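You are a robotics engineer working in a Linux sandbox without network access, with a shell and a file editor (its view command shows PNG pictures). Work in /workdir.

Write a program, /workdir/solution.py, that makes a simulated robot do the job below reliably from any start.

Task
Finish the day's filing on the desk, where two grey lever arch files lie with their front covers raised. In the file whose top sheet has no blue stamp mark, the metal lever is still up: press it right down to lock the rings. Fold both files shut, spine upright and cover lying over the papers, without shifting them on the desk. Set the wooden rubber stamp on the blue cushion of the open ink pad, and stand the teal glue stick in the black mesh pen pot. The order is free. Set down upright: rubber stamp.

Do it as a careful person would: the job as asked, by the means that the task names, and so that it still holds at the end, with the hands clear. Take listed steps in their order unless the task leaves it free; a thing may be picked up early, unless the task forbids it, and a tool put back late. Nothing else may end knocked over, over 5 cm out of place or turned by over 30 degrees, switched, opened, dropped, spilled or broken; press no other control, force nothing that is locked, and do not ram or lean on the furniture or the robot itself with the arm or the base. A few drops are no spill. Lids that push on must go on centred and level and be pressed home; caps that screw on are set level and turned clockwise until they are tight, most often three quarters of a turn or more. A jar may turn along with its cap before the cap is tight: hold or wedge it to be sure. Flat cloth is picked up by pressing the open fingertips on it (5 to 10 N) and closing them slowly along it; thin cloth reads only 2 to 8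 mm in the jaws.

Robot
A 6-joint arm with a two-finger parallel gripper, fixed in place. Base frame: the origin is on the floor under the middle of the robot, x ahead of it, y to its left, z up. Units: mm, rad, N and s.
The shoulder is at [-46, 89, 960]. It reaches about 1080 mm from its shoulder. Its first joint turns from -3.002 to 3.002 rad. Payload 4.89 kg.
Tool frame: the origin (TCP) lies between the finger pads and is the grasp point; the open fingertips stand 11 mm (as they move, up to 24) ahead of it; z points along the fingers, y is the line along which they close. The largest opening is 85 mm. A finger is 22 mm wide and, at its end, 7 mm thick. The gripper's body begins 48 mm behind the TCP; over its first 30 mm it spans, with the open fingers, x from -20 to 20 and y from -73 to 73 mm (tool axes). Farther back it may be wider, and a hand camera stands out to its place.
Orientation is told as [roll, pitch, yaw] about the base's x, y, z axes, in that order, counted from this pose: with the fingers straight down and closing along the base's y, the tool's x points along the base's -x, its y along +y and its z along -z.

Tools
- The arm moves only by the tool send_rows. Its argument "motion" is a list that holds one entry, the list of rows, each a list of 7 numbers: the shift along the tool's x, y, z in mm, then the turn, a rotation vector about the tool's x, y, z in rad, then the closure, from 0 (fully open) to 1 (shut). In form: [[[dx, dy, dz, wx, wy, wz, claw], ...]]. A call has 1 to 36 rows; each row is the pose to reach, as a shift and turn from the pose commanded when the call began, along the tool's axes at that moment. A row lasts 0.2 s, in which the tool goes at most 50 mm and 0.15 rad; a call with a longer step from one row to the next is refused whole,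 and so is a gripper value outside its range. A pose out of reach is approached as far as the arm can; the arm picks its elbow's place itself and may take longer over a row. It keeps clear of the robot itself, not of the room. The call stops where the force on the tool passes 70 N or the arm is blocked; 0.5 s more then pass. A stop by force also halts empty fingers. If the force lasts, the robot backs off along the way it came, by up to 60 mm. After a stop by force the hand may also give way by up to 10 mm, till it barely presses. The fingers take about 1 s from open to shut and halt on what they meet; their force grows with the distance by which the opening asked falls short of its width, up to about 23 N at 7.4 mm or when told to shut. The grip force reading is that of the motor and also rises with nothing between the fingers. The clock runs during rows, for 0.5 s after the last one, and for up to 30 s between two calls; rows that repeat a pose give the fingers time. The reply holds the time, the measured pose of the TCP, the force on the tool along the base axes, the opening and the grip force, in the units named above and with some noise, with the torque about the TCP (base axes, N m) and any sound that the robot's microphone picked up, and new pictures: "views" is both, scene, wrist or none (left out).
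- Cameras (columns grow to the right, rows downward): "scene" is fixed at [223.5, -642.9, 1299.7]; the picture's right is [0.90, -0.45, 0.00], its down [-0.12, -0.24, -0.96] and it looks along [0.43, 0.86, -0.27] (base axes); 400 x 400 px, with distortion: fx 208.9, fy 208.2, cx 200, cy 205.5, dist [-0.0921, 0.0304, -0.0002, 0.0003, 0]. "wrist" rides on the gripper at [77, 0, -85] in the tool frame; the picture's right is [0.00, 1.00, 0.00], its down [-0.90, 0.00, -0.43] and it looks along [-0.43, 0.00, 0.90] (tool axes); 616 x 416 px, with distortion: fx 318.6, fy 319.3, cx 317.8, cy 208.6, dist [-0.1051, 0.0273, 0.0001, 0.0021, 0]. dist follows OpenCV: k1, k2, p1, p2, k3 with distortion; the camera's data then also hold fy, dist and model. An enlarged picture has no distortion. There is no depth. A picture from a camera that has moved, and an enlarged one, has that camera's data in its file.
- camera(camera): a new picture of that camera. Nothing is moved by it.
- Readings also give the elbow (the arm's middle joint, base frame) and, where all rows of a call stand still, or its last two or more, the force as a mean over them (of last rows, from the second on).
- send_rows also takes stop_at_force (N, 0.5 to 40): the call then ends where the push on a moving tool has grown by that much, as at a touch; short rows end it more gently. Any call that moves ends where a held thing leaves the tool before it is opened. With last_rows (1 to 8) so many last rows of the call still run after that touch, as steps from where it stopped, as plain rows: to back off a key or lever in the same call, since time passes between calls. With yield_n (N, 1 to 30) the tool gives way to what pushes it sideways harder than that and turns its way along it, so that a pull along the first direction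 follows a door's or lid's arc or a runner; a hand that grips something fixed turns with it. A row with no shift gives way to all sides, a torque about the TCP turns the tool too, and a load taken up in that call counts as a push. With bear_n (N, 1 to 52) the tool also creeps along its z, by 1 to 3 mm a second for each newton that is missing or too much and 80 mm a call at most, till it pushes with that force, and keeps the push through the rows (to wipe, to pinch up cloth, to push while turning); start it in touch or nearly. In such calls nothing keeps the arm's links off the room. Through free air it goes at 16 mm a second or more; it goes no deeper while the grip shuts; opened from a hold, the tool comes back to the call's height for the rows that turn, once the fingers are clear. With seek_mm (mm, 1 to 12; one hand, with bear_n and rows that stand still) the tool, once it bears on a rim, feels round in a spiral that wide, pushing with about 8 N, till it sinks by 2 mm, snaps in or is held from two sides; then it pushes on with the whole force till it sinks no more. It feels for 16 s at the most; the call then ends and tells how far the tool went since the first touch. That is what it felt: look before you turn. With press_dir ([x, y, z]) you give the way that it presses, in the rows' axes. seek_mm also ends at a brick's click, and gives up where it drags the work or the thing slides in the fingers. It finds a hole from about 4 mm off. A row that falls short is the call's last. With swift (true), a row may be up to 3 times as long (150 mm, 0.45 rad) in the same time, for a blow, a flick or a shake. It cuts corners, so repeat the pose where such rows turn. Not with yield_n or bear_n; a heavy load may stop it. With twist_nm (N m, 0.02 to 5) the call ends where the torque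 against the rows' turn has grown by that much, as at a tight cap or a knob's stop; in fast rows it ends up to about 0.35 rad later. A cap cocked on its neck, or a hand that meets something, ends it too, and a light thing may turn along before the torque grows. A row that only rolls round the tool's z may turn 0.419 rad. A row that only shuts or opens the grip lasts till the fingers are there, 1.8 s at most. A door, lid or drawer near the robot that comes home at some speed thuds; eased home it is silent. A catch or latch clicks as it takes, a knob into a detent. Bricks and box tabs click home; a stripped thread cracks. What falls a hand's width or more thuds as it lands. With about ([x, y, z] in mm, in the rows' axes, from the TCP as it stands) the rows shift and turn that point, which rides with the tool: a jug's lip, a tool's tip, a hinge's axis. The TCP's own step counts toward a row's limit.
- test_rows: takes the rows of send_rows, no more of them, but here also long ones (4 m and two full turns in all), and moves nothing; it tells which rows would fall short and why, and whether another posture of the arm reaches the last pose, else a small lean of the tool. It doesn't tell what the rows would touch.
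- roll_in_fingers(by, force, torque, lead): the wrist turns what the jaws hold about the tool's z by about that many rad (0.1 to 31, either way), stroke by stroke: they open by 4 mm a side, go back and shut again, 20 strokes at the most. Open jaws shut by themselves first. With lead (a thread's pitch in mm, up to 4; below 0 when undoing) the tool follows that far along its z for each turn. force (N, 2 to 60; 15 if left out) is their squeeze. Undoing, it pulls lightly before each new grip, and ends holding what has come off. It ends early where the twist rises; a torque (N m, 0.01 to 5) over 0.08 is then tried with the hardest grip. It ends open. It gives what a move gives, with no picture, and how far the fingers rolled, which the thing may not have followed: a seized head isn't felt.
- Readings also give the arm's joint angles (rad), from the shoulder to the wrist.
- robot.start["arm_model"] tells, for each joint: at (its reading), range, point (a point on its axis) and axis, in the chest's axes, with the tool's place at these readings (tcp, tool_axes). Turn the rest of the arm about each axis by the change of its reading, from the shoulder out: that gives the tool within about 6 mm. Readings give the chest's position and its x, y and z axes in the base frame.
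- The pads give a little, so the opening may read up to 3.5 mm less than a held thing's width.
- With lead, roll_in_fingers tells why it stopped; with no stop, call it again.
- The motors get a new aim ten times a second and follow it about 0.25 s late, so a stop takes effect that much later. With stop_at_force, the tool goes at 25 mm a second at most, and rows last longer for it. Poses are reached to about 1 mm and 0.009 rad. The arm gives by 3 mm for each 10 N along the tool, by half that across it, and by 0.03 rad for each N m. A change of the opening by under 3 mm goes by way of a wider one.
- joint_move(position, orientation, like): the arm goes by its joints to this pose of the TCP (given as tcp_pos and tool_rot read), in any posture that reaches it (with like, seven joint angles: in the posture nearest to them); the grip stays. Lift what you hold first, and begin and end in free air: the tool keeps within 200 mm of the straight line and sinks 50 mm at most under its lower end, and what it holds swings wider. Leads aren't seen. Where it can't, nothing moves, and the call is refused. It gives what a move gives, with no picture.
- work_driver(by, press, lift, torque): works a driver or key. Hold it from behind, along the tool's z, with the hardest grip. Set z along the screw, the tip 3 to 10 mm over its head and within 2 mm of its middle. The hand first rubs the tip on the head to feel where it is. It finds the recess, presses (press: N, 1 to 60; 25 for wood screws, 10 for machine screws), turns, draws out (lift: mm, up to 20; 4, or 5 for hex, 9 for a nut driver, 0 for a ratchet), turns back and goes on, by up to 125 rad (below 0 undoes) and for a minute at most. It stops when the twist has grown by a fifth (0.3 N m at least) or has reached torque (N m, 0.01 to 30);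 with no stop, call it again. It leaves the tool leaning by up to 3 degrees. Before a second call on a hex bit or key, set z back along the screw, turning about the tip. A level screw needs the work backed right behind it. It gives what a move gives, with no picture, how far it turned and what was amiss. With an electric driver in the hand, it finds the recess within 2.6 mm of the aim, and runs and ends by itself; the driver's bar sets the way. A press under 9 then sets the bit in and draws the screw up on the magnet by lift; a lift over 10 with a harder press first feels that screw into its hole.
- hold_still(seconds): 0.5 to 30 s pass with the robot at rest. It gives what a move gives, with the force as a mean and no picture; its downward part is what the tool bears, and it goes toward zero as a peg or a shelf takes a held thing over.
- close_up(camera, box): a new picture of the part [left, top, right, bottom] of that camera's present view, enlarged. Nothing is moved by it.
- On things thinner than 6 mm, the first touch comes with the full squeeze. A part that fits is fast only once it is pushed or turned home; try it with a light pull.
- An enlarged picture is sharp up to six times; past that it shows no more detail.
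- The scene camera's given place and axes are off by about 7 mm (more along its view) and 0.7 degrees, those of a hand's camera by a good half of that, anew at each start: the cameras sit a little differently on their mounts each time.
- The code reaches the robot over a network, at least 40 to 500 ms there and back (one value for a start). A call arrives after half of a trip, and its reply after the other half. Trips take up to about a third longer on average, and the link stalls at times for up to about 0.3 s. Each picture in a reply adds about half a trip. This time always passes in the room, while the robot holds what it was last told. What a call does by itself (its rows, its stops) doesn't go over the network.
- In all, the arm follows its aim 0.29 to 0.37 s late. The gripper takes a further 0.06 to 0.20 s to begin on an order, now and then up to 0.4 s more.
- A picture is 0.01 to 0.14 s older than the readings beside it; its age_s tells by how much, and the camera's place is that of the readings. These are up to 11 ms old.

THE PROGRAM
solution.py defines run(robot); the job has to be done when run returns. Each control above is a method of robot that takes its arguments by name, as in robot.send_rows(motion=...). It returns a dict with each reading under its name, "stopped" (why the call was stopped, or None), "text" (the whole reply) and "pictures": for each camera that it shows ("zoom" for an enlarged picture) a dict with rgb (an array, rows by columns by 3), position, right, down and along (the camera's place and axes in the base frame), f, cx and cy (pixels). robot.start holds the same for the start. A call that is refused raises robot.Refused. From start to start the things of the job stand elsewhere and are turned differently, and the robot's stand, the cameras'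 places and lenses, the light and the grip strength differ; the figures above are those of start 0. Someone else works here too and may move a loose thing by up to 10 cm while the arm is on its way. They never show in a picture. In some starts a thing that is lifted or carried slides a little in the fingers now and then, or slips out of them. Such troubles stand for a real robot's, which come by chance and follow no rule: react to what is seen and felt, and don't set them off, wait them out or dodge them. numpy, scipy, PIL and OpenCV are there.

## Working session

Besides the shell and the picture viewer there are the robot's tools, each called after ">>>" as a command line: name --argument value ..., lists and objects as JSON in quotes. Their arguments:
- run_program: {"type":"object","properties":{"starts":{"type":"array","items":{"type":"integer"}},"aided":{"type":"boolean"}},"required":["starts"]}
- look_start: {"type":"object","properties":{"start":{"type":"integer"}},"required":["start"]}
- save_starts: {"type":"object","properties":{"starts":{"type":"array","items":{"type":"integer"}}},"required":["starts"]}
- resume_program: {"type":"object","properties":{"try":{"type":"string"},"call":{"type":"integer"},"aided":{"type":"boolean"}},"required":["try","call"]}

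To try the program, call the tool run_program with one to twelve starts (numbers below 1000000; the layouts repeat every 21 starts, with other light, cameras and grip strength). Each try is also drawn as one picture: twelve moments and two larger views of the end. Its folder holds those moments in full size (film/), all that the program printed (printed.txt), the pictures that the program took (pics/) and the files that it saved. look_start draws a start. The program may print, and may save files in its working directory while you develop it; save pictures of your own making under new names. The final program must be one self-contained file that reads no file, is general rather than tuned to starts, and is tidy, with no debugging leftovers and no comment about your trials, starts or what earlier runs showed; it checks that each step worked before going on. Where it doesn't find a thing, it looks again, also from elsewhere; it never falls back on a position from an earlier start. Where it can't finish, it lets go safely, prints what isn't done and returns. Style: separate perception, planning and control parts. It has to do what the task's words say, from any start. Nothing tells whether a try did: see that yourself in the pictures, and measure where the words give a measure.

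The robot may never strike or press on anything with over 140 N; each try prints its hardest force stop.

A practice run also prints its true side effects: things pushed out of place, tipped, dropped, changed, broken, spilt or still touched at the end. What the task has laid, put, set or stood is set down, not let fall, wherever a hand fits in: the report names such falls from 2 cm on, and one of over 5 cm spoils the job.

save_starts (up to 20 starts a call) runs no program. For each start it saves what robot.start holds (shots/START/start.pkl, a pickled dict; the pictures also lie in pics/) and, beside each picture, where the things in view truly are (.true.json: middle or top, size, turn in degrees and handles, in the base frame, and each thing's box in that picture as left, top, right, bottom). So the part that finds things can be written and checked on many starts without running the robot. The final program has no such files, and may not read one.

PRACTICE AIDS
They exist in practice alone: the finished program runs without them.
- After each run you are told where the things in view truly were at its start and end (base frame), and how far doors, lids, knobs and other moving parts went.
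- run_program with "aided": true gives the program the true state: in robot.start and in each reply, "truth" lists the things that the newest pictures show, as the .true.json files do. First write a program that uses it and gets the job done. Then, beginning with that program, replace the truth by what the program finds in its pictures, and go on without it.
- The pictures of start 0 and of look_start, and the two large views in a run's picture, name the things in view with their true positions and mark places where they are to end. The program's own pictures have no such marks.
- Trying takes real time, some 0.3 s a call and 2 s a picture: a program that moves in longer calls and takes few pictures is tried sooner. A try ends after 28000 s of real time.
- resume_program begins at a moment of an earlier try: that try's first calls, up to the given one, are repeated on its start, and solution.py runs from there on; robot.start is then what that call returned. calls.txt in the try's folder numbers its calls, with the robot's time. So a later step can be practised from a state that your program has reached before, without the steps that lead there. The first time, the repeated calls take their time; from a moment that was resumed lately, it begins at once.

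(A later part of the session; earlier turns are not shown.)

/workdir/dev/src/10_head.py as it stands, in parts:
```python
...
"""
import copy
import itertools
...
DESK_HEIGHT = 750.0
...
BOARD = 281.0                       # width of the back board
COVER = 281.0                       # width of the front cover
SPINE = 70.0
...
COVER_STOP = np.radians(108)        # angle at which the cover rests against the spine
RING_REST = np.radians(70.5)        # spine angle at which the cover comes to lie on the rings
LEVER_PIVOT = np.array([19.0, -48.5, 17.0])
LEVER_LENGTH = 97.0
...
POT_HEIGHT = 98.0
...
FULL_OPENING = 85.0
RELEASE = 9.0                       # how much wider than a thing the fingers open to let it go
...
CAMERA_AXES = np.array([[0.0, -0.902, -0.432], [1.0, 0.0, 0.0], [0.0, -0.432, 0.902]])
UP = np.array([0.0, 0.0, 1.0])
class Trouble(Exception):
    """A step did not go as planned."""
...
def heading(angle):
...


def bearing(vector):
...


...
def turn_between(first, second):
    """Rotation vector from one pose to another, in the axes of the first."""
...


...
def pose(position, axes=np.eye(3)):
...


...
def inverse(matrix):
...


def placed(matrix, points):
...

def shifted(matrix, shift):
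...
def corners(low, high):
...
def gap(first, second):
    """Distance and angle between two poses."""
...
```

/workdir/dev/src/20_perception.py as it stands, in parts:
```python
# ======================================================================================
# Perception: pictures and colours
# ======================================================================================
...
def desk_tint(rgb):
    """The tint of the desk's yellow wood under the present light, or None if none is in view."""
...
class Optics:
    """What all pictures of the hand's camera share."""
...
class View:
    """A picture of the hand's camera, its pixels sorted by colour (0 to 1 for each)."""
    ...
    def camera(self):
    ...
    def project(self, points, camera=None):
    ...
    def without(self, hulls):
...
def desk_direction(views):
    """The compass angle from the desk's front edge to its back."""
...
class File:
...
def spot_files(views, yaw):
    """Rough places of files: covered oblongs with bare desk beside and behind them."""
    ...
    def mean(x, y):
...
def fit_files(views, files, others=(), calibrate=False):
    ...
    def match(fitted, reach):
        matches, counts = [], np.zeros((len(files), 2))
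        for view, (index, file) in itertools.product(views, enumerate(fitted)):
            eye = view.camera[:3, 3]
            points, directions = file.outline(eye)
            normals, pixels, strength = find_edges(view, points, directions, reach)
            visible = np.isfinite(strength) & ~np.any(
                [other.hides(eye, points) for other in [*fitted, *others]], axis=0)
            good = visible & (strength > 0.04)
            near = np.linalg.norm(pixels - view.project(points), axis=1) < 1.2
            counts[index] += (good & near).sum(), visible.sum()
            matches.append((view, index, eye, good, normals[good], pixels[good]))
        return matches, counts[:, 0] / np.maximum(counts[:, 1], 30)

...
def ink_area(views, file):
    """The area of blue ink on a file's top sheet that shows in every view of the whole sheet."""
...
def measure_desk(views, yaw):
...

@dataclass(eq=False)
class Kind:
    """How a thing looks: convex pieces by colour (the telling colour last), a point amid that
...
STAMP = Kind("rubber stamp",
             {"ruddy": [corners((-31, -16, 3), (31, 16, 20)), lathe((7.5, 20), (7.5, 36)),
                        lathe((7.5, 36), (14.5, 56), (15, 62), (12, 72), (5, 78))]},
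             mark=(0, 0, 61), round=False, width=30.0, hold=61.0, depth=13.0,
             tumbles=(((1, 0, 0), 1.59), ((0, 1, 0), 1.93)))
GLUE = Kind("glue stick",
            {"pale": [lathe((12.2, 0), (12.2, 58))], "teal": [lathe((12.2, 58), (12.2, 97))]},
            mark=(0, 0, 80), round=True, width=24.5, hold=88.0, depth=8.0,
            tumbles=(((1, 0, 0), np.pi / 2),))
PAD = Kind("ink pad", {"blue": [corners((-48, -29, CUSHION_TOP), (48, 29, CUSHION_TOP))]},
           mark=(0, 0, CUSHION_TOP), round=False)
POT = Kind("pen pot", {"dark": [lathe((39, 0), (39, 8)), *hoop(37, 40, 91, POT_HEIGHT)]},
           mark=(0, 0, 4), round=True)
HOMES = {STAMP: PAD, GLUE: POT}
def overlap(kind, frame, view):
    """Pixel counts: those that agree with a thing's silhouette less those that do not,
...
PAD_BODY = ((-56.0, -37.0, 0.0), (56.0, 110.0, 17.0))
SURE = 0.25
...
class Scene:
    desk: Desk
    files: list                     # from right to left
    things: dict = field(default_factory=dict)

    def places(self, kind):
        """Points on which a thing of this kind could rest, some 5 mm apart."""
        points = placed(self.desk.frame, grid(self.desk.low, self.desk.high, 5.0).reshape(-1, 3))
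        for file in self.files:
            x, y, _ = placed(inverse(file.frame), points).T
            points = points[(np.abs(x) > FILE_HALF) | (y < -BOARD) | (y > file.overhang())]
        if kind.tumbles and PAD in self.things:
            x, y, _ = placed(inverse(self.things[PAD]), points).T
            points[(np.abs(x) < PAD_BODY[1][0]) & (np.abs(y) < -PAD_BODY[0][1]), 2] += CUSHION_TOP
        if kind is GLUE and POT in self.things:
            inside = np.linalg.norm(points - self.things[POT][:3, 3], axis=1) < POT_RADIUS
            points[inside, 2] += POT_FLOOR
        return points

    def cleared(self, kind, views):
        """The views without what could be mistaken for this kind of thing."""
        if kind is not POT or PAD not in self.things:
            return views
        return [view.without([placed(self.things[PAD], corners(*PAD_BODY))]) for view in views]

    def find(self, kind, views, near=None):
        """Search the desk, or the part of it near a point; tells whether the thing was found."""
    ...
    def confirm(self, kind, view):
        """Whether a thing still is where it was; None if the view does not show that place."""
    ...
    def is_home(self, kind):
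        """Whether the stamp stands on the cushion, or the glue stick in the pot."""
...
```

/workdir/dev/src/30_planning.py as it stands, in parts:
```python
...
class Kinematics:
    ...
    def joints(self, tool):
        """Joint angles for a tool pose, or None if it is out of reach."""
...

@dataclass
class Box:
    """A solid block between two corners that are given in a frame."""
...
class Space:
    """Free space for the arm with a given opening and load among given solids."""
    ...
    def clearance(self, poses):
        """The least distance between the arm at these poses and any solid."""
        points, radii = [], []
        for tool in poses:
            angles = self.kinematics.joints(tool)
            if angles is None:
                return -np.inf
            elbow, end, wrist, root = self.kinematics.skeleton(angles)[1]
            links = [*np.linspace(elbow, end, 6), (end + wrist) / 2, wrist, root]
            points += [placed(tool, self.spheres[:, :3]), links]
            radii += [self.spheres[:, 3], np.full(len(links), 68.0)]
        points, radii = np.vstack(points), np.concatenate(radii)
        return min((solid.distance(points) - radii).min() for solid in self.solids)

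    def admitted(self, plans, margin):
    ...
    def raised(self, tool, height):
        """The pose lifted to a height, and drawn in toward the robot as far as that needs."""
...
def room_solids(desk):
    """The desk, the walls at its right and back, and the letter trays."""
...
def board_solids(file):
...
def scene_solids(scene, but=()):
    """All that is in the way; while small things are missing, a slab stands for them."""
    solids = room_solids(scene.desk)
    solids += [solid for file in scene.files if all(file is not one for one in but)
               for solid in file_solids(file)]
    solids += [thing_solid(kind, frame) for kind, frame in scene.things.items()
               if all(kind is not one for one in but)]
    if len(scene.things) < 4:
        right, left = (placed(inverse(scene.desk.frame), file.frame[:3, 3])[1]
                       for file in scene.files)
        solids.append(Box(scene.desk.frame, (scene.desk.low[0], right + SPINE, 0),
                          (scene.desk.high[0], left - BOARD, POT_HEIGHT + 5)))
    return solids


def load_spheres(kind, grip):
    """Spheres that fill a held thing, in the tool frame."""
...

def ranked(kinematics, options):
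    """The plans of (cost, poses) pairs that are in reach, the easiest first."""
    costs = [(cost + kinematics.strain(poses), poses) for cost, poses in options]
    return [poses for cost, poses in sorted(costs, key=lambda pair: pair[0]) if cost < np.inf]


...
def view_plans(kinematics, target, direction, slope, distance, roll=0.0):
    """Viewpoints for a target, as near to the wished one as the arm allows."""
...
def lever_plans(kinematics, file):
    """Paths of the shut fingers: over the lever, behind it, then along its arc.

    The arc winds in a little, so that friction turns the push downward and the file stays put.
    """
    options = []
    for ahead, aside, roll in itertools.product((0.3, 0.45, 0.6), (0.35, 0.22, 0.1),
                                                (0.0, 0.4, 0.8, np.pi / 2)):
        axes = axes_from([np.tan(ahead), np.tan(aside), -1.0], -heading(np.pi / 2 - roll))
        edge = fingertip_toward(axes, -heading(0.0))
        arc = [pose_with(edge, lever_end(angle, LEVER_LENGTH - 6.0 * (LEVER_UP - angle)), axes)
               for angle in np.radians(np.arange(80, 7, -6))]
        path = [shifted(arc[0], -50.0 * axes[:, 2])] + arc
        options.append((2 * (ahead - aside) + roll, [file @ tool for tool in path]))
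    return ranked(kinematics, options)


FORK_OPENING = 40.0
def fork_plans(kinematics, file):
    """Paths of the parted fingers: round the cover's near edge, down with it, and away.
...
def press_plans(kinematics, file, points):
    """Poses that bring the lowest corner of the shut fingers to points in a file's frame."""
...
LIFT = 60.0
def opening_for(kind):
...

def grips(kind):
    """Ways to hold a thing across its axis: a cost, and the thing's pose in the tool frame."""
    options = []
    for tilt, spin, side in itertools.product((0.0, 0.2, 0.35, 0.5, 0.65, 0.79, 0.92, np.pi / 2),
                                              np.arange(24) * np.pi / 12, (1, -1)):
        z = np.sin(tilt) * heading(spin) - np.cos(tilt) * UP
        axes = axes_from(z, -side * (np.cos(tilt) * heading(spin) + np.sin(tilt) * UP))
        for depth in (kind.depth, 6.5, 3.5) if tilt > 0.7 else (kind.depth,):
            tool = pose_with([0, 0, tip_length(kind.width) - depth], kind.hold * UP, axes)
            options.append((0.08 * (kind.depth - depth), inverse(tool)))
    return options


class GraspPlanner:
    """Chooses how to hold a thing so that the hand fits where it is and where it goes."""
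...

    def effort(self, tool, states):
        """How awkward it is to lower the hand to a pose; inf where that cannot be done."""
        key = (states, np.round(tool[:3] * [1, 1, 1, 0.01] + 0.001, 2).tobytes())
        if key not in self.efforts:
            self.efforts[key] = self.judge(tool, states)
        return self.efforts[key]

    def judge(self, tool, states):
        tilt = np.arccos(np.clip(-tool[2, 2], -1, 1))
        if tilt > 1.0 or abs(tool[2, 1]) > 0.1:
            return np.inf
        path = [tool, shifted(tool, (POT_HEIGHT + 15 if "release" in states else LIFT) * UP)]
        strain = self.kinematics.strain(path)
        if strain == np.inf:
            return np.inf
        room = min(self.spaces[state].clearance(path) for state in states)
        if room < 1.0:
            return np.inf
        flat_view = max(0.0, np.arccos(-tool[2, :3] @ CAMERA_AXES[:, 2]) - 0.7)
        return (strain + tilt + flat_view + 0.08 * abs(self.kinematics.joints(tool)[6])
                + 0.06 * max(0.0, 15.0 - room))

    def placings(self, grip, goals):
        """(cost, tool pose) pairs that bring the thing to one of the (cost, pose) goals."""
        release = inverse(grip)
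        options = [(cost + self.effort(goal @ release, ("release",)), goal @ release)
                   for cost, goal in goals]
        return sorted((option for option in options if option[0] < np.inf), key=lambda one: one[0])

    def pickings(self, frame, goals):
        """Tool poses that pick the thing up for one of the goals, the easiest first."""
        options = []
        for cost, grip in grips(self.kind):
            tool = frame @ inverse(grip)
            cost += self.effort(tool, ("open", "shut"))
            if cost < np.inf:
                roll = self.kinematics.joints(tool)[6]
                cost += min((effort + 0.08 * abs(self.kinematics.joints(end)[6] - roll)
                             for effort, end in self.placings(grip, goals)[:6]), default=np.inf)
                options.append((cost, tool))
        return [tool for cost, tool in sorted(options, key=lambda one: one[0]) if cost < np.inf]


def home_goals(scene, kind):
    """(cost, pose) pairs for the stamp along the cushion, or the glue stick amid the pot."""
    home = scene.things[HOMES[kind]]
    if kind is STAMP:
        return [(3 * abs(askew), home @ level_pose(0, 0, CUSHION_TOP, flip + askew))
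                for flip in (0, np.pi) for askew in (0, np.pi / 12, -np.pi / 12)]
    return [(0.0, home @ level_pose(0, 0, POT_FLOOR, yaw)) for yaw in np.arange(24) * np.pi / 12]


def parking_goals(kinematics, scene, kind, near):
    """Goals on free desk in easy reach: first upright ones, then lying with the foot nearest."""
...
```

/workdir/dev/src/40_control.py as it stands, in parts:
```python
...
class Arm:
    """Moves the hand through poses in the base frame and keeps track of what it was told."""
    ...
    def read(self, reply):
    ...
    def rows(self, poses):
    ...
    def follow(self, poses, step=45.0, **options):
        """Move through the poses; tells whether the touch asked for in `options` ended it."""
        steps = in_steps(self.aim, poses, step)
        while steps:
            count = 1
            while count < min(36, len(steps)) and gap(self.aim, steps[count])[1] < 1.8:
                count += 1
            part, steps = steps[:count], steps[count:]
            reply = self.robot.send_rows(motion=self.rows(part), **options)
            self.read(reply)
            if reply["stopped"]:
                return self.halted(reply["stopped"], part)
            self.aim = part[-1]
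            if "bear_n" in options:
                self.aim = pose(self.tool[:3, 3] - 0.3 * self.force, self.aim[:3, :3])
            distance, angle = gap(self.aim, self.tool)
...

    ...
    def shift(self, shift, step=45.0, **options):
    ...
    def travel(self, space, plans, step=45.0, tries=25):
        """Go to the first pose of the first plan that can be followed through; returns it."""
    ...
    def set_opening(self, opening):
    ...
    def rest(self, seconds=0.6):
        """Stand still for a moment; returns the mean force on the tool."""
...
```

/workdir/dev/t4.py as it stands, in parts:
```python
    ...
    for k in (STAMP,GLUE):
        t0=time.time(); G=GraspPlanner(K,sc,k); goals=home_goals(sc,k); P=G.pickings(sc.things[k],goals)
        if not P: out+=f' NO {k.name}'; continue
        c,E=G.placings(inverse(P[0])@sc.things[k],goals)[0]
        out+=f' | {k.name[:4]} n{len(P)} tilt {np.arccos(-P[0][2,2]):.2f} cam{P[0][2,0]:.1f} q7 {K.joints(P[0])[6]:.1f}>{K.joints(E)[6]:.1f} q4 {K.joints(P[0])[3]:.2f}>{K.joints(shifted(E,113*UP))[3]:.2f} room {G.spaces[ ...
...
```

```bash
cd /workdir; python3 - <<'E'
p='/workdir/dev/src/30_planning.py'; s=open(p).read()
s=s.replace("np.full(len(links), 68.0)","np.full(len(links), 62.0)")
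s=s.replace('''itertools.product((0.3, 0.45, 0.6), (0.35, 0.22, 0.1),
                                                (0.0, 0.4, 0.8, np.pi / 2)):''','''itertools.product((0.3, 0.45, 0.6), (0.35, 0.45, 0.55),
                                                (0.0, 0.4, 0.8)):''')
s=s.replace("options.append((2 * (ahead - aside) + roll,","options.append((ahead + 2 * aside + roll,")
s=s.replace('''    if len(scene.things) < 4:''','''    if not scene.things:''')
s=s.replace("while small things are missing, a slab stands for them","till the small things are found, a slab stands for them")
s=s.replace('''    def placings(self, grip, goals):
        """(cost, tool pose) pairs that bring the thing to one of the (cost, pose) goals."""
        release = inverse(grip)
        options = [(cost + self.effort(goal @ release, ("release",)), goal @ release)
                   for cost, goal in goals]
        return sorted((option for option in options if option[0] < np.inf), key=lambda one: one[0])
''','''    def placings(self, start, grip, goals):
        """(cost, tool pose) pairs that take the thing from `start` to a (cost, pose) goal."""
        first, release, options = self.effort(start, ())[1], inverse(grip), []
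        for cost, goal in goals:
            effort, roll = self.effort(goal @ release, ("release",))
            options.append((cost + effort + 0.25 * abs(roll - first), goal @ release))
        return cheapest(options)
''')
a=s.index("    def effort(self"); b=s.index("    def placings")
s=s[:a]+'''    def effort(self, tool, states):
        """How awkward it is to lower the hand to a pose (inf if it cannot), and the wrist's roll."""
        key = (states, np.round(tool[:3] * [100, 100, 100, 1] + 0.01).astype(int).tobytes())
        if key not in self.efforts:
            angles = self.kinematics.joints(tool)
            self.efforts[key] = ((np.inf, 0.0) if angles is None else
                                 (self.judge(tool, states) + 0.05 * abs(angles[6]), angles[6]))
        return self.efforts[key]

    def judge(self, tool, states):
        tilt = np.arccos(np.clip(-tool[2, 2], -1, 1))
        if tilt > 1.05 or abs(tool[2, 1]) > 0.1:
            return np.inf
        path = [tool, shifted(tool, (hover_height(self.kind) if "release" in states else LIFT) * UP)]
        strain = self.kinematics.strain(path)
        room = min((self.spaces[state].clearance(path) for state in states), default=np.inf)
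        if room < 1.0:
            return np.inf
        flat_view = max(0.0, np.arccos(-tool[2, :3] @ CAMERA_AXES[:, 2]) - 0.7)
        return strain + tilt + 2.0 * flat_view + 0.06 * max(0.0, 15.0 - room)

'''+s[b:]
a=s.index("    def pickings"); b=s.index("def home_goals")
s=s[:a]+'''    def pickings(self, frame, goals):
        """(cost, tool pose) pairs that pick the thing up so that it can reach one of the goals."""
        options = []
        for cost, grip in grips(self.kind):
            tool = frame @ inverse(grip)
            cost += self.effort(tool, ("open", "shut"))[0]
            if cost < np.inf:
                options += [(cost + more, tool) for more, _ in self.placings(tool, grip, goals)[:1]]
        return cheapest(options)


'''+s[b:]
s=s.replace('''def ranked(kinematics, options):
    """The plans of (cost, poses) pairs that are in reach, the easiest first."""
    costs = [(cost + kinematics.strain(poses), poses) for cost, poses in options]
    return [poses for cost, poses in sorted(costs, key=lambda pair: pair[0]) if cost < np.inf]
''','''def cheapest(options):
    return sorted((pair for pair in options if pair[0] < np.inf), key=lambda pair: pair[0])


def ranked(kinematics, options):
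    """The plans of (cost, poses) pairs that are in reach, the easiest first."""
    return [poses for _, poses in cheapest((cost + kinematics.strain(poses), poses)
                                           for cost, poses in options)]
''')
s=s.replace('''def grips(kind):''','''def hover_height(kind):
    """How far above its goal a carried thing arrives."""
    return POT_HEIGHT + 12.0 if kind is GLUE else 30.0


def grips(kind):''')
open(p,'w').write(s)

p='/workdir/dev/src/20_perception.py'; s=open(p).read()
s=s.replace('''        """The views without what could be mistaken for this kind of thing."""
        if kind is not POT or PAD not in self.things:
            return views
        return [view.without([placed(self.things[PAD], corners(*PAD_BODY))]) for view in views]
''','''        """The views without the things that may hide the pad or pot, or be mistaken for it."""
        hulls = [placed(self.things[other], 1.08 * piece) for other in HOMES
                 if other in self.things and kind not in HOMES
                 for pieces in other.pieces.values() for piece in pieces]
        if kind is POT and PAD in self.things:
            hulls.append(placed(self.things[PAD], corners(*PAD_BODY)))
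        return [view.without(hulls) for view in views]
''')
s=s.replace('''            near = np.linalg.norm(pixels - view.project(points), axis=1) < 1.2
''','''            leeway = np.maximum(1.2, 2.0 * view.focal[0] / np.linalg.norm(points - eye, axis=1))
            near = np.linalg.norm(pixels - view.project(points), axis=1) < leeway
''')
s=s.replace('''@dataclass
class File:''','''@dataclass(eq=False)
class File:''')
s=s.replace("if kind.tumbles and PAD in self.things","if kind in HOMES and PAD in self.things")
open(p,'w').write(s)
p='/workdir/dev/src/30_planning.py'; s=open(p).read()
s=s.replace("if all(file is not one for one in but)\n               for solid","if file not in but for solid").replace("scene.things.items()\n               if all(kind is not one for one in but)]","scene.things.items() if kind not in but]")
open(p,'w').write(s)
p='/workdir/dev/src/10_head.py'; s=open(p).read()
s=s.replace("LEVER_PIVOT =","SHUT = np.radians([93.0, 100.0])    # spine and cover angles of a shut file\nLEVER_PIVOT =")
open(p,'w').write(s)
p='/workdir/dev/src/40_control.py'; s=open(p).read()
s=s.replace('''            reply = self.robot.send_rows(motion=self.rows(part), **options)
''','''            try:
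                reply = self.robot.send_rows(motion=self.rows(part), **options)
            except self.robot.Refused as refusal:
                raise Trouble(str(refusal)) from refusal
''')
open(p,'w').write(s)
E
cat > dev/src/50_task.py <<'E'
# ======================================================================================
# The job
# ======================================================================================

class Lookout:
    """Takes the camera where it is needed and keeps the scene up to date."""

    def __init__(self, arm):
        self.arm, self.optics = arm, Optics()
        self.scene = None
        self.held = self.grip = None

    def space(self, but=()):
        solids = scene_solids(self.scene, [*but, self.held])
        if self.held is None:
            return Space(self.arm.kinematics, solids, self.arm.asked_opening)
        return Space(self.arm.kinematics, solids, self.held.width,
                     load_spheres(self.held, self.grip))

    def picture(self):
        """A view from where the hand is; None until the desk has come into sight."""
        picture = self.arm.robot.camera(camera="wrist")["pictures"]["wrist"]
        if self.optics.wood is None:
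            self.optics.wood = desk_tint(picture["rgb"])
        if self.optics.wood is not None:
            return View(picture, self.optics, self.arm.tool, self.arm.opening)
        return None

    def look(self, space, *viewpoint):
        self.arm.travel(space, space.admitted(view_plans(self.arm.kinematics, *viewpoint), 15.0))
        return self.picture()

    def look_over(self, space, direction):
        target = self.arm.kinematics.base * [1, 1, 0] + 720.0 * heading(direction)
        return self.look(space, target + DESK_HEIGHT * UP, direction, 0.52, 680.0)

    def look_at_file(self, space, file, slope=0.4, roll=0.0):
        return self.look(space, placed(file.frame, [0, -90, 40]),
                         bearing(file.frame[:3, 0]) + 0.3, slope, 500.0, roll)

    def survey(self):
        """Find the desk and both files; returns the file whose top sheet bears no blue mark."""
        kinematics = self.arm.kinematics
        everything = Box(np.eye(4), (-3000, -3000, 0), (3000, 3000, DESK_HEIGHT + COVER))
        space = Space(kinematics, [everything], FULL_OPENING)
        self.arm.follow([space.raised(self.arm.aim, DESK_HEIGHT + COVER + 130.0)])
        facing = bearing(self.arm.tool[:3, 3] - kinematics.base)
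        for direction in (facing, 0.0, 0.8, -0.8):
            views = [self.look_over(space, direction)]
            if views[0] is not None:
                break
        else:
            raise Trouble("the desk was not found")
        studied = []
        for swings in ((0.6, 0.1, -0.5), (-0.25, 0.35), (0.85, -0.7)):
            yaw = desk_direction(views)
            views += [self.look_over(space, yaw + swing) for swing in swings]
            yaw = desk_direction(views)
            space.solids = [everything, *room_solids(measure_desk(views, yaw))]
            for _ in range(2):
                for file in spot_files(views, yaw)[:3]:
                    if all(gap(file.frame, frame)[0] > 60.0 for frame in studied):
                        studied.append(file.frame)
                        views += [self.look_at_file(space, file),
                                  self.look_at_file(space, file, 0.6, -1.2)]
            self.optics.mount = np.eye(4)
            files, shares = fit_files(views, spot_files(views, yaw)[:3], calibrate=True)
            files = [file for file, share in zip(files, shares) if share > 0.65]
            inks = [ink_area(views, file) for file in files]
            if len(files) == 2 and None not in inks and max(inks) > 2 * min(inks) + 60:
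                self.scene = Scene(measure_desk(views, yaw), sorted(
                    files, key=lambda file: file.frame[:3, 3] @ heading(yaw + np.pi / 2)))
                return files[int(np.argmin(inks))]
        raise Trouble("two open files, one with a blue mark, were not found")

    def study(self, file):
        """Look where a file lies now and how far it is folded."""
        others = [other for other in self.scene.files if other is not file]
        views, frame = [], file.frame
        for slope, roll in ((0.4, 0.0), (0.6, -1.2), (0.25, 0.6)):
            views.append(self.look_at_file(self.space(), file, slope, roll))
            if len(views) > 1:
                spotted = spot_files(views, bearing(file.frame[:3, 0]))
                frame = min((one.frame for one in spotted if gap(one.frame, file.frame)[0] < 150),
                            key=lambda one: gap(one, file.frame)[0], default=frame)
            fits = [fit_files(views, [File(frame, *angles)], others)
                    for angles in ((0.0, COVER_STOP), (RING_REST, COVER_STOP), SHUT)]
            (best,), (share,) = max(fits, key=lambda fit: fit[1][0])
            if share > 0.65:
                file.frame, file.spine, file.cover = best.frame, best.spine, best.cover
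                return
        raise Trouble("a file was not found again")

    def confirm_file(self, file):
        """Make sure, from where the hand is, that a file has not been moved meanwhile."""
        (seen,), (share,) = fit_files([self.picture()], [file])
        if share < 0.4 or gap(seen.frame, file.frame)[0] > 7.0:
            raise Trouble("a file is not where it was seen")

    def watch(self):
        """Check all small things against a new picture; those that are gone are forgotten."""
        view, things = self.picture(), self.scene.things
        if self.held is not None:
            sighting = fit_in_hand(self.held, view, self.grip)
            if sighting.quality > SURE:
                self.grip = inverse(view.tool) @ sighting.frame
            things[self.held] = view.tool @ self.grip
        for kind in (STAMP, GLUE, PAD, POT):
            if (kind in things and kind is not self.held
                    and self.scene.confirm(kind, view) is False):
                self.scene.doubted[kind] = things[kind][:3, 3]
        return view

    def look_at(self, point, swing=0.0, distance=330.0):
        direction = bearing(point - self.arm.kinematics.base) + swing
        space = self.space()
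        self.arm.travel(space, space.admitted(
            view_plans(self.arm.kinematics, point + 40.0 * UP, direction, 0.3, distance), 15.0))
        return self.watch()

    def find_things(self):
        """Look for every small thing that is missing or in doubt, from more and more places."""
        scene, views = self.scene, []
        for kind, near in list(scene.doubted.items()):
            near = np.append(near[:2], DESK_HEIGHT)
            pair = [self.look_at(near, swing, 400.0) for swing in (0.5, -0.5)]
            if not scene.find(kind, pair, near):
                del scene.things[kind]
            del scene.doubted[kind]
        middle = np.mean([placed(file.frame, [0, -BOARD / 2, 0]) for file in scene.files], axis=0)
        for ahead, aside, swing in ((60, -60, -0.3), (60, 60, 0.3), (280, 0, 0.0), (-60, 0, 0.0),
                                    (250, -350, 0.2), (250, 350, -0.2)):
            missing = [kind for kind in (PAD, POT, STAMP, GLUE)
                       if kind not in scene.things and kind not in scene.lost]
            if not missing:
                return
            views.append(self.look_at(middle + scene.desk.frame[:3, :2] @ [ahead, aside],
                                      swing, 560.0))
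            for kind in missing * (len(views) > 1):
                scene.find(kind, views[-3:])
        scene.lost += [kind for kind in (PAD, POT, STAMP, GLUE) if kind not in scene.things]

    def inspect(self, kind):
        """See a thing from close by; returns its pose."""
        for swing in (0.0, 0.5, -0.5):
            self.find_things()
            if kind not in self.scene.things:
                break
            self.look_at(self.scene.things[kind][:3, 3], swing)
            if not self.scene.doubted:
                break
        if kind not in self.scene.things or kind in self.scene.doubted:
            raise Trouble(f"the {kind.name} was not found")
        return self.scene.things[kind]


class FileWork:
    """Locks levers and folds covers."""

    def __init__(self, arm, lookout):
        self.arm, self.lookout = arm, lookout
        self.pressed = False

    def approach(self, file, plans, opening, near=()):
        """Go to the start of the first plan that keeps clear of all but the file itself."""
        self.arm.set_opening(opening)
        around = self.lookout.space(but=[file])
        around.solids += near
        return self.arm.travel(self.lookout.space(), around.admitted(plans, 8.0))

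    def lock_lever(self, file):
        """Sweep the lever down, and again till the fingers no longer feel it on its arc."""
        self.lookout.study(file)
        for _ in range(3):
            plan = self.approach(file, lever_plans(self.arm.kinematics, file.frame), 0.0,
                                 board_solids(file)[2:])
            self.lookout.confirm_file(file)
            idle = self.arm.rest()
            if self.arm.follow(plan[1:2], 5.0, stop_at_force=3.0):
                raise Trouble("the fingers met something behind the lever")
            self.arm.follow(plan[2:-4], 5.0)
            felt = np.linalg.norm(self.arm.rest() - idle) > 1.0
            if felt:
                self.arm.follow(plan[-4:], 5.0)
            self.arm.follow([shifted(self.arm.aim, 20.0 * UP),
                             shifted(self.arm.aim, 20.0 * UP - 90.0 * self.arm.aim[:3, 2])], 15.0)
            if not felt and self.pressed:
                return
            if not felt:
                raise Trouble("the lever was not felt")
            self.pressed = True
        raise Trouble("the lever springs back")

    def fold(self, file):
        self.lookout.study(file)
        if file.raised:
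            self.lower_cover(file)
        for _ in range(3):
            if file.spine < RING_REST + 0.1:
                self.draw_spine_up(file)
            if self.press_cover(file):
                return
        raise Trouble("the cover does not stay down")

    def lower_cover(self, file):
        """Take the cover's edge between the parted fingers and ease it down on to the rings."""
        plan = self.approach(file, fork_plans(self.arm.kinematics, file.frame), FORK_OPENING)
        self.lookout.confirm_file(file)
        try:
            if self.arm.follow(plan[1:2], 4.0, stop_at_force=1.5):
                raise Trouble("the fingers met the cover's edge")
            self.arm.follow(plan[2:-1], 6.0)
            file.spine, file.cover = RING_REST, COVER_STOP
        finally:
            self.arm.shift(plan[-1][:3, 3] - plan[-2][:3, 3], 10.0)

    def draw_spine_up(self, file):
        """Bear on the cover beside its fold and draw it over the rings."""
        points = [(0, 14, SPINE + 40), (0, 14, SPINE - 10), (0, -10, SPINE)]
        plan = self.approach(file, press_plans(self.arm.kinematics, file.frame, points), 0.0)
        if self.arm.follow(plan[1:2], 3.0, stop_at_force=2.0):
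            self.arm.shift(-24.0 * file.frame[:3, 1], 2.0, bear_n=8.0,
                           press_dir=(-UP @ self.arm.aim[:3, :3]).tolist())
        self.arm.shift(45.0 * UP, 15.0)
        file.spine, file.cover = (RING_REST + SHUT[0]) / 2, SHUT[1]

    def press_cover(self, file):
        """Press the cover's eyelets over the rings; tells whether it then lies shut."""
        points = [(0, -130, SPINE + 35), (0, -130, SHUT_HEIGHT - 8), (0, -137, SHUT_HEIGHT - 8)]
        plan = self.approach(file, press_plans(self.arm.kinematics, file.frame, points), 0.0)

        def feel():
            self.arm.follow(plan[1:2], 3.0, stop_at_force=2.0)
            return SHUT_HEIGHT - 8 + self.arm.tool[2, 3] - plan[1][2, 3]

        height = feel()
        if SHUT_HEIGHT + 6 < height < SPINE - 7:
            self.arm.follow(plan[2:], 2.0, stop_at_force=9.0)
            self.arm.follow([shifted(plan[1], (height - SHUT_HEIGHT + 16) * UP)], 10.0)
            height = feel()
        self.arm.follow(plan[:1], 15.0)
        shut = height <= SHUT_HEIGHT + 6
        file.spine, file.cover = SHUT if shut else (RING_REST, COVER_STOP)
        return shut


class Tidying:
    """Picks small things up and sets them down."""

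    def __init__(self, arm, lookout):
        self.arm, self.lookout = arm, lookout

    def put_away(self, kind):
        """Bring a thing to its place, by way of a free spot on the desk if need be."""
        lookout, scene = self.lookout, self.lookout.scene
        for _ in range(5):
            if lookout.held is None:
                lookout.inspect(HOMES[kind])
                lookout.inspect(kind)
                if HOMES[kind] in scene.things and scene.is_home(kind):
                    return
                self.pick_up(kind)
            self.carry(kind)
        raise Trouble(f"the {kind.name} does not stay in its place")

    def choices(self, kind, home=True):
        """Lists of goals for a thing, the most wanted first."""
        scene = self.lookout.scene
        if home and HOMES[kind] in scene.things:
            yield home_goals(scene, kind)
        yield from parking_goals(self.arm.kinematics, scene, kind, scene.things[kind][:3, 3])

    def pick_up(self, kind):
        lookout, scene = self.lookout, self.lookout.scene
        planner, planned = GraspPlanner(self.arm.kinematics, scene, kind), scene.things[kind]
        picks = next(filter(None, (planner.pickings(planned, goals)
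                                   for goals in self.choices(kind))), [])
        self.arm.set_opening(opening_for(kind))
        _, tool = self.arm.travel(lookout.space(),
                                  ([shifted(tool, LIFT * UP), tool] for _, tool in picks))
        for height in (LIFT, 0.0):
            lookout.watch()
            if scene.doubted:
                raise Trouble("something has been moved")
            offset = placed(scene.things[kind], kind.hold * UP) - placed(planned, kind.hold * UP)
            path = [shifted(tool, offset + height * UP), shifted(tool, offset)]
            if self.arm.follow(path, 5.0, stop_at_force=2.5):
                raise Trouble(f"the fingers met something at the {kind.name}")
        self.arm.set_opening(0.0)
        if not kind.width - 6.0 < self.arm.opening < kind.width + 3.0:
            self.arm.set_opening(opening_for(kind))
            raise Trouble(f"the {kind.name} is not between the fingers")
        grip = inverse(self.arm.tool) @ scene.things[kind]
        lookout.held = kind
        lookout.grip = shifted(grip, placed(grip, kind.hold * UP) * [0, -1, 0])
        self.arm.shift(26.0 * UP, 6.0)
        lookout.watch()

    def carry(self, kind, home=True):
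        """Take the held thing over its goal, correct for what a look shows, and set it down."""
        lookout, scene = self.lookout, self.lookout.scene
        for looks in range(6):
            lookout.find_things()
            planner = GraspPlanner(self.arm.kinematics, scene, kind)
            options = next(filter(None, (planner.placings(self.arm.aim, lookout.grip, goals)
                                         for goals in self.choices(kind, home))), [])
            plans = [[shifted(tool, hover_height(kind) * UP), tool] for _, tool in options]
            arrived = [plan for plan in plans if np.less(gap(plan[0], self.arm.aim), (7, 0.06)).all()]
            if looks and arrived:
                return self.set_down(kind, *arrived[0])
            self.arm.travel(lookout.space(), plans, 25.0)
            lookout.watch()
        raise Trouble(f"the {kind.name} could not be brought over its place")

    def set_down(self, kind, above, tool):
        lookout = self.lookout
        self.arm.follow([above], 5.0)
        if self.arm.follow([shifted(tool, 10.0 * UP)], 5.0, stop_at_force=2.5):
            self.arm.follow([above], 15.0)
            raise Trouble(f"the {kind.name} met something on its way down")
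        if not self.arm.follow([shifted(tool, -8.0 * UP)], 1.5, stop_at_force=2.0):
            self.arm.follow([above], 15.0)
            raise Trouble(f"the {kind.name} found nothing to stand on")
        lookout.scene.things[kind] = tool @ lookout.grip
        lookout.held = None
        self.arm.set_opening(kind.width + RELEASE)
        self.arm.shift(LIFT * UP, 10.0)
        self.arm.set_opening(FULL_OPENING)


class Clerk:
    """Takes the steps in turn, each with a few attempts, and notes what stays undone."""

    def __init__(self, robot):
        self.arm = Arm(robot)
        self.lookout = Lookout(self.arm)
        self.files = FileWork(self.arm, self.lookout)
        self.tidying = Tidying(self.arm, self.lookout)
        self.undone = []

    def attempt(self, wording, tries, step, *arguments):
        """Try a step till it works; tells whether it did."""
        for _ in range(tries):
            try:
                step(*arguments)
                return True
            except Trouble as trouble:
                reason = trouble
                self.recover(trouble)
        self.undone.append(f"{wording} ({reason})")
        return False

    def recover(self, trouble):
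        """Back off upward, and take note if the held thing is gone."""
        lookout, held = self.lookout, self.lookout.held
        if held is not None and (isinstance(trouble, Slipped) or self.arm.opening < held.width - 6):
            lookout.held = None
            lookout.scene.doubted[held] = (self.arm.tool @ lookout.grip)[:3, 3]
        with contextlib.suppress(Trouble):
            if lookout.held is None:
                space = Space(self.arm.kinematics, [], FULL_OPENING)
                self.arm.follow([space.raised(self.arm.aim, self.arm.aim[2, 3] + LIFT)], 15.0)
                self.arm.set_opening(FULL_OPENING)

    def work(self):
        try:
            unmarked = self.lookout.survey()
        except Trouble as trouble:
            self.undone.append(f"the whole job ({trouble})")
            return
        locked = self.attempt("pressing the lever down", 3, self.files.lock_lever, unmarked)
        for file, side in zip(self.lookout.scene.files, ("right", "left")):
            if locked or file is not unmarked:
                self.attempt(f"folding the {side} file", 3, self.files.fold, file)
            else:
                self.undone.append(f"folding the {side} file (its lever is up)")
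        self.arm.set_opening(FULL_OPENING)
        for kind, home in HOMES.items():
            self.attempt(f"putting the {kind.name} to the {home.name}", 8, self.tidying.put_away, kind)
            if self.lookout.held is not None:
                self.attempt(f"letting go of the {kind.name}", 3, self.tidying.carry, kind, False)


def run(robot):
    clerk = Clerk(robot)
    clerk.work()
    for line in clerk.undone:
        print("Not done:", line)
E
python3 - <<'E'
p='/workdir/dev/src/10_head.py'; s=open(p).read()
s=s.replace("import copy","import contextlib\nimport copy").replace("LEVER_PIVOT =","SHUT_HEIGHT = 41.0                  # of a shut cover, 130 mm from the spine\nLEVER_PIVOT =")
open(p,'w').write(s)
p='/workdir/dev/src/20_perception.py'; s=open(p).read()
s=s.replace('''    things: dict = field(default_factory=dict)
''','''    things: dict = field(default_factory=dict)      # poses by kind
    doubted: dict = field(default_factory=dict)     # where things were that have moved since
    lost: list = field(default_factory=list)        # kinds that no search has found
''')
open(p,'w').write(s)
E
cat > dev/dbg.py <<'E'


# ---- development tracing
import functools, pickle, time as _time
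np.set_printoptions(precision=2, suppress=True, linewidth=200)
_S=dict(calls=0,t=0,pic=0,truth={},log=[],depth=0)
def _p(*a): print(f"[{_S['calls']} {_S['t']:.0f}s]"+' '*_S['depth'],*a)
class _Robot:
    def __init__(s,r): s._r=r; s.start=r.start; s.Refused=r.Refused
    def __getattr__(s,n):
        f=getattr(s._r,n)
        def g(**k):
            _S['calls']+=1
            try: r=f(**k)
            except s.Refused as e: _p('REFUSED',n,e); raise
            _S['t']=r.get('t',_S['t'])
            for t in r.get('truth',[]): _S['truth'][t['name']+('_top' if 'top' in t else '')]=t
            if r.get('stopped'): _p(' stop:',r['stopped'][:60],np.round(r['tcp_pos'],1),r['force'])
            for l in r.get('text','').split('\n'):
                if l.startswith('heard'): _p(' ',l)
            if n=='camera': _S['last']=r['pictures']['wrist']
            return r
        return g
def _name(a):
    return a.name if isinstance(a,Kind) else f'file{np.round(a.frame[:2,3],1)}' if isinstance(a,File) else ''
def _trace(cls,*names):
    for n in names:
        def wrap(f,n=n):
            def g(self,*a,**k):
                _p(n,*map(_name,a)); _S['depth']+=1
                try: return f(self,*a,**k)
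                except Trouble as e: _p('TROUBLE',n,e); raise
                finally: _S['depth']-=1
            return g
        setattr(cls,n,wrap(getattr(cls,n)))
_trace(FileWork,'lock_lever','fold','lower_cover','draw_spine_up','press_cover'); _trace(Tidying,'put_away','pick_up','carry','set_down'); _trace(Lookout,'survey','inspect')
def _fs(F): return f"{np.round(F[:3,3],1)} y{np.degrees(bearing(F[:3,0])):.0f} t{np.degrees(np.arccos(min(1,F[2,2]))):.0f}"
def _tr(kind):
    t=_S['truth'].get(kind.name+('_top' if kind is PAD else ''))
    return f"true {t.get('centre',t.get('top'))} y{t['yaw']} t{t.get('tilt')}" if t else ''
_ff=fit_files
def fit_files(views,files,others=(),calibrate=False):
    r=_ff(views,files,others,calibrate)
    if calibrate or max(r[1],default=0)>0.3: _p(' fit',len(views),*[f"{np.round(f.frame[:3,3],1)} {np.degrees([bearing(f.frame[:3,0]),f.spine,f.cover]).round(1)}" for f in r[0]],r[1],*((views[0].optics.mount[:3,3],) if calibrate else ()))
    return r
_cf=Scene.confirm
def _confirm(self,kind,view):
    old=self.things[kind]; r=_cf(self,kind,view)
    if r is not None:
        a,seen,whole=overlap(kind,self.things[kind],self.cleared(kind,[view])[0])
        _p(f" {kind.name[:4]} {r} q{a/max(seen,1):.2f} s{seen/max(whole,1):.1f} d{gap(old,self.things[kind])[0]:.1f}",_fs(self.things[kind]),_tr(kind))
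    return r
Scene.confirm=_confirm
_se=search
def search(kind,views,places):
    r=_se(kind,views,places); _p(f" search {kind.name} q{r.quality:.2f} s{r.shown:.1f}",_fs(r.frame),_tr(kind)); return r
_fh=fit_in_hand
def fit_in_hand(kind,view,grip):
    r=_fh(kind,view,grip); g=inverse(view.tool)@r.frame
    _p(f" in hand q{r.quality:.2f} s{r.shown:.1f} hold{placed(g,kind.hold*UP)} turn{np.degrees(turn_between(grip,g))} centre{placed(r.frame,[0,0,39 if kind is STAMP else 48.5])}",_fs(r.frame),_tr(kind)); return r
_pi=Lookout.picture
def _picture(self):
    v=_pi(self)
    _S['log'].append(dict(call=_S['calls'],pic=_S['last'],tool=self.arm.tool.copy(),opening=self.arm.opening,truth=dict(_S['truth']),things={k.name:f for k,f in (self.scene.things if self.scene else {}).items()},held=self.held and self.held.name,grip=self.grip,mount=self.optics.mount,wood=self.optics.wood))
    return v
Lookout.picture=_picture
_re=Arm.rest
def _rest(self,*a): f=_re(self,*a); _p(' rest',f); return f
Arm.rest=_rest
_so=Arm.set_opening
def _setop(self,o):
    _so(self,o)
    if o==0 and self.opening>3: _p(' opening',self.opening,'tilt',np.degrees(np.arccos(min(1,-self.tool[2,2]))).round())
Arm.set_opening=_setop
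_run=run
def run(robot):
    out=print; lines=[]
    globals()['print']=lambda *a: lines.append(' '.join(map(str,a)))
    try: _run(_Robot(robot))
    finally:
        globals()['print']=out
        open('trace.txt','w').write('\n'.join(lines)+'\n'); pickle.dump(_S['log'],open('log.pkl','wb'))
        for l in lines:
            if 'TROUBLE' in l or 'Not done' in l or 'REFUSED' in l: out(l[:150])
E
cat > dev/build.sh <<'E'
#!/bin/bash
cd /workdir
python3 - "$@" <<'P'
import sys,glob
parts=[open(f).read().strip('\n') for f in sorted(glob.glob('dev/src/*.py'))]
s='\n\n\n'.join(parts)+'\n'
for f in sys.argv[1:]: s+=open(f).read()
open('solution.py','w').write(s); compile(s,'solution.py','exec')
P
E
chmod +x dev/build.sh; dev/build.sh dev/dbg.py; python3 -c "import solution"; cd dev; sed -i 's/P=G.pickings(sc.things\[k\],goals)/P=[x[1] for x in G.pickings(sc.things[k],goals)]/; s/G.placings(inverse/G.placings(P[0],inverse/' t4.py; python3 t4.py | cut -c1-250 | awk '{print}' | head -20
```

```text
0 lever 9 z[ 0.52  0.37 -0.77] fork 20 press 14 fork 20 press 15 | rubb n490 tilt 0.00 cam0.0 q7 -0.6>0.7 q4 1.70>1.22 room 45>46.0 0.9s | glue n255 tilt 0.50 cam0.5 q7 2.7>2.7 q4 1.48>0.65 room 31>5.0 0.6s
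1 lever 24 z[ 0.28  0.33 -0.9 ] fork 20 press 15 fork 20 press 12 | rubb n481 tilt 0.00 cam0.0 q7 0.1>-0.3 q4 1.68>0.56 room 52>46.0 0.9s | glue n259 tilt 0.79 cam0.7 q7 2.5>2.6 q4 2.09>0.36 room 78>3.7 0.8s
2 lever 21 z[ 0.41  0.31 -0.86] fork 20 press 15 fork 20 press 15 | rubb n325 tilt 0.00 cam0.0 q7 -0.4>0.7 q4 1.74>1.03 room 16>46.0 0.8s | glue n299 tilt 0.65 cam0.6 q7 2.5>2.6 q4 2.27>0.45 room 69>4.2 0.7s
3 lever 27 z[ 0.28  0.33 -0.9 ] fork 20 press 15 fork 20 press 12 | rubb n295 tilt 0.00 cam0.0 q7 -0.8>0.2 q4 1.71>0.68 room 16>46.0 0.8s | glue n359 tilt 0.50 cam0.5 q7 2.5>2.6 q4 1.99>0.49 room 80>5.0 0.7s
4 lever 21 z[ 0.41  0.31 -0.86] fork 20 press 15 fork 20 press 14 | rubb n491 tilt 0.00 cam0.0 q7 0.1>-0.0 q4 1.75>1.03 room 44>46.0 0.8s | glue n365 tilt 0.50 cam0.5 q7 2.5>2.6 q4 2.06>0.51 room 59>5.0 0.7s
5 lever 21 z[ 0.41  0.31 -0.86] fork 20 press 15 fork 20 press 15 | rubb n220 tilt 0.35 cam0.3 q7 1.9>2.6 q4 1.96>0.23 room 50>43.9 0.7s | glue n483 tilt 0.00 cam0.0 q7 0.0>0.1 q4 1.67>1.13 room 48>5.6 0.9s
6 lever 21 z[ 0.41  0.31 -0.86] fork 20 press 15 fork 20 press 15 | rubb n361 tilt 0.00 cam0.0 q7 -0.6>0.8 q4 1.73>1.16 room 38>31.3 0.8s | glue n430 tilt 0.20 cam-0.2 q7 -0.1>-0.0 q4 1.74>0.35 room 48>5.5 0.8s
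7 lever 27 z[ 0.28  0.33 -0.9 ] fork 20 press 15 fork 20 press 12 | rubb n493 tilt 0.00 cam0.0 q7 -0.1>0.2 q4 1.61>1.16 room 48>46.0 0.8s | glue n334 tilt 0.50 cam0.5 q7 2.4>2.5 q4 1.79>0.61 room 43>5.0 0.7s
8 lever 27 z[ 0.28  0.33 -0.9 ] fork 20 press 15 fork 20 press 15 | rubb n452 tilt 0.00 cam0.0 q7 0.0>0.2 q4 1.75>0.84 room 52>46.0 0.9s | glue n284 tilt 0.50 cam0.5 q7 2.6>2.7 q4 1.59>0.65 room 33>5.0 0.7s
9 lever 21 z[ 0.41  0.31 -0.86] fork 18 press 15 fork 20 press 15 | rubb n277 tilt 0.20 cam-0.2 q7 1.2>-0.3 q4 1.84>0.35 room 30>44.7 0.8s | glue n482 tilt 0.00 cam0.0 q7 -0.0>-0.1 q4 1.97>1.28 room 83>5.6 1.0s
10 lever 27 z[ 0.28  0.33 -0.9 ] fork 20 press 15 fork 20 press 15 | rubb n349 tilt 0.00 cam0.0 q7 -0.0>0.1 q4 1.81>1.13 room 28>40.3 0.9s | glue n459 tilt 0.00 cam0.0 q7 0.2>0.1 q4 1.61>1.04 room 63>5.6 1.0s
11 lever 23 z[ 0.28  0.33 -0.9 ] fork 20 press 15 fork 20 press 14 | rubb n462 tilt 0.00 cam0.0 q7 -0.1>0.6 q4 1.64>0.90 room 52>46.0 0.9s | glue n206 tilt 0.65 cam0.6 q7 2.6>2.7 q4 1.56>0.68 room 63>4.2 0.6sTraceback (most recent call last):
  File "/workdir/dev/t4.py", line 34, in <module>
    out+=f' | {k.name[:4]} n{len(P)} tilt {np.arccos(-P[0][2,2]):.2f} cam{P[0][2,0]:.1f} q7 {K.joints(P[0])[6]:.1f}>{K.joints(E)[6]:.1f} q4 {K.joints(P[0])[3]:.2f}>{K.joints(shifted(E,113*UP))[3]:.2f} room {G.spaces["open"].clearance(P[:1]):.0f}>{G.spaces["release"].clearance([E]):.1f} {time.time()-t0:.1f}s'
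                                                                                                                                                                     ~~~~~~~~~~~~~~~~~~~~~~~~~~~^^^
TypeError: 'NoneType' object is not subscriptable
```

>>> run_program --starts '[6]' --aided true

```text
start 6: the program ran to its end; ended at 706 s after 521 calls; force stops 0; side effects: none; picture: runs/015_start6/film.png
truly, at the start (base frame, mm): voucher file lever middle [376.0, -714.0, 814.0], turned to 68.0 degrees (shut 0.0, open 68.0); voucher file spine middle [431.0, -663.0, 751.0], turned to 0.0 degrees (shut 90.0, open 0.0); bill file spine middle [918.0, -176.0, 751.0], turned to 0.0 degrees (shut 90.0, open 0.0); rubber stamp middle [418.0, -524.0, 789.0], turned 115.0 degrees; ink pad top [593.0, -535.0, 764.0], turned -131.0 degrees; glue stick middle [507.0, -511.0, 798.0], turned 172.0 degrees; pen pot middle [740.0, -635.0, 799.0], turned -141.0 degrees; voucher file cover middle [422.0, -667.0, 887.0], turned to 108.0 degrees (shut 101.0, open 0.0); voucher file arches middle [396.0, -693.0, 789.0], turned to 24.0 degrees (shut 0.0, open 25.0); ink pad middle [620.0, -559.0, 758.0], turned -131.0 degrees; voucher file middle [304.0, -785.0, 776.0], turned -135.0 degrees; cash voucher middle [305.0, -782.0, 753.0], its own corners [[267.0, -610.0, 753.0], [119.0, -759.0, 753.0], [330.0, -969.0, 753.0], [478.0, -819.0, 753.0]], 100% lying open; cash voucher middle [308.0, -784.0, 753.0], its own corners [[273.0, -611.0, 753.0], [122.0, -758.0, 753.0], [329.0, -971.0, 753.0], [480.0, -825.0, 753.0]], 100% lying open; cash voucher middle [308.0, -788.0, 754.0], its own corners [[273.0, -616.0, 753.0], [123.0, -763.0, 753.0], [330.0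, -975.0, 753.0], [481.0, -829.0, 753.0]], 100% lying open
truly, at the end (base frame, mm): voucher file spine middle [407.0, -690.0, 787.0], turned to 91.3 degrees (shut 90.0, open 0.0); rubber stamp middle [594.0, -533.0, 803.0], turned 50.0 degrees; ink pad top [593.0, -535.0, 764.0], turned -131.0 degrees; glue stick middle [434.0, -575.0, 763.0], turned 48.0 degrees; pen pot middle [740.0, -635.0, 799.0], turned -141.0 degrees; voucher file arches middle [388.0, -705.0, 787.0], turned to -0.0 degrees (shut 0.0, open 25.0); ink pad middle [620.0, -559.0, 758.0], turned -131.0 degrees; voucher file cover middle [306.0, -787.0, 788.0], turned to 102.2 degrees (shut 101.0, open 0.0); voucher file middle [305.0, -787.0, 776.0], turned -135.0 degrees; bill file cover middle [780.0, -315.0, 789.0], turned to 99.3 degrees (shut 101.0, open 0.0)
truly, parts that move: voucher file lever turns from 0 (shut) to 68 (open) degrees: 68 at the start, -0 to 68 on the way, -0 at the end; voucher file spine turns from 90 (shut) to 0 (open) degrees: 0 at the start, 0 to 91.3 on the way, 91.3 at the end; bill file spine turns from 90 (shut) to 0 (open) degrees: 0 at the start, 0 to 93.6 on the way, 93.5 at the end; voucher file cover turns from 101 (shut) to 0 (open) degrees: 108 at the start, 102.2 to 108 on the way, 102.2 at the end; voucher file arches turns from 0 (shut) to 25 (open) degrees: 24 at the start, -0 to 24 on the way, -0 at the end; bill file cover turns from 101 (shut) to 0 (open) degrees: 108 at the start, 99.2 to 108 on the way, 99.3 at the end; bill file arches turns from 0 (shut) to 25 (open) degrees: -0 at the start, -0 to -0 on the way, 0 at the end; bill file lever turns from 0 (shut) to 68 (open) degrees: -0 at the start, -0 to -0 on the way, -0 at the end
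[98 117s]   TROUBLE draw_spine_up no clear way was found
[98 117s]  TROUBLE fold no clear way was found
[315 433s]   TROUBLE carry the held thing left the tool; the commanded pose is now the measured one
[315 433s]  TROUBLE put_away the held thing left the tool; the commanded pose is now the measured one
[350 472s]    TROUBLE set_down stopped in row 13: the held thing left the tool; the commanded pose is now the measured one
[350 472s]   TROUBLE carry stopped in row 13: the held thing left the tool; the commanded pose is now the measured one
[350 472s]  TROUBLE put_away stopped in row 13: the held thing left the tool; the commanded pose is now the measured one
[374 504s]   TROUBLE pick_up something has been moved
[374 504s]  TROUBLE put_away something has been moved
[403 544s]   TROUBLE pick_up something has been moved
[403 544s]  TROUBLE put_away something has been moved
[432 584s]   TROUBLE pick_up something has been moved
[432 584s]  TROUBLE put_away something has been moved
[461 624s]   TROUBLE pick_up something has been moved
[461 624s]  TROUBLE put_away something has been moved
[490 663s]   TROUBLE pick_up something has been moved
[490 663s]  TROUBLE put_away something has been moved
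[519 703s]   TROUBLE pick_up something has been moved
[519 703s]  TROUBLE put_away something has been moved
Not done: putting the glue stick to the pen pot (something has been moved)
```

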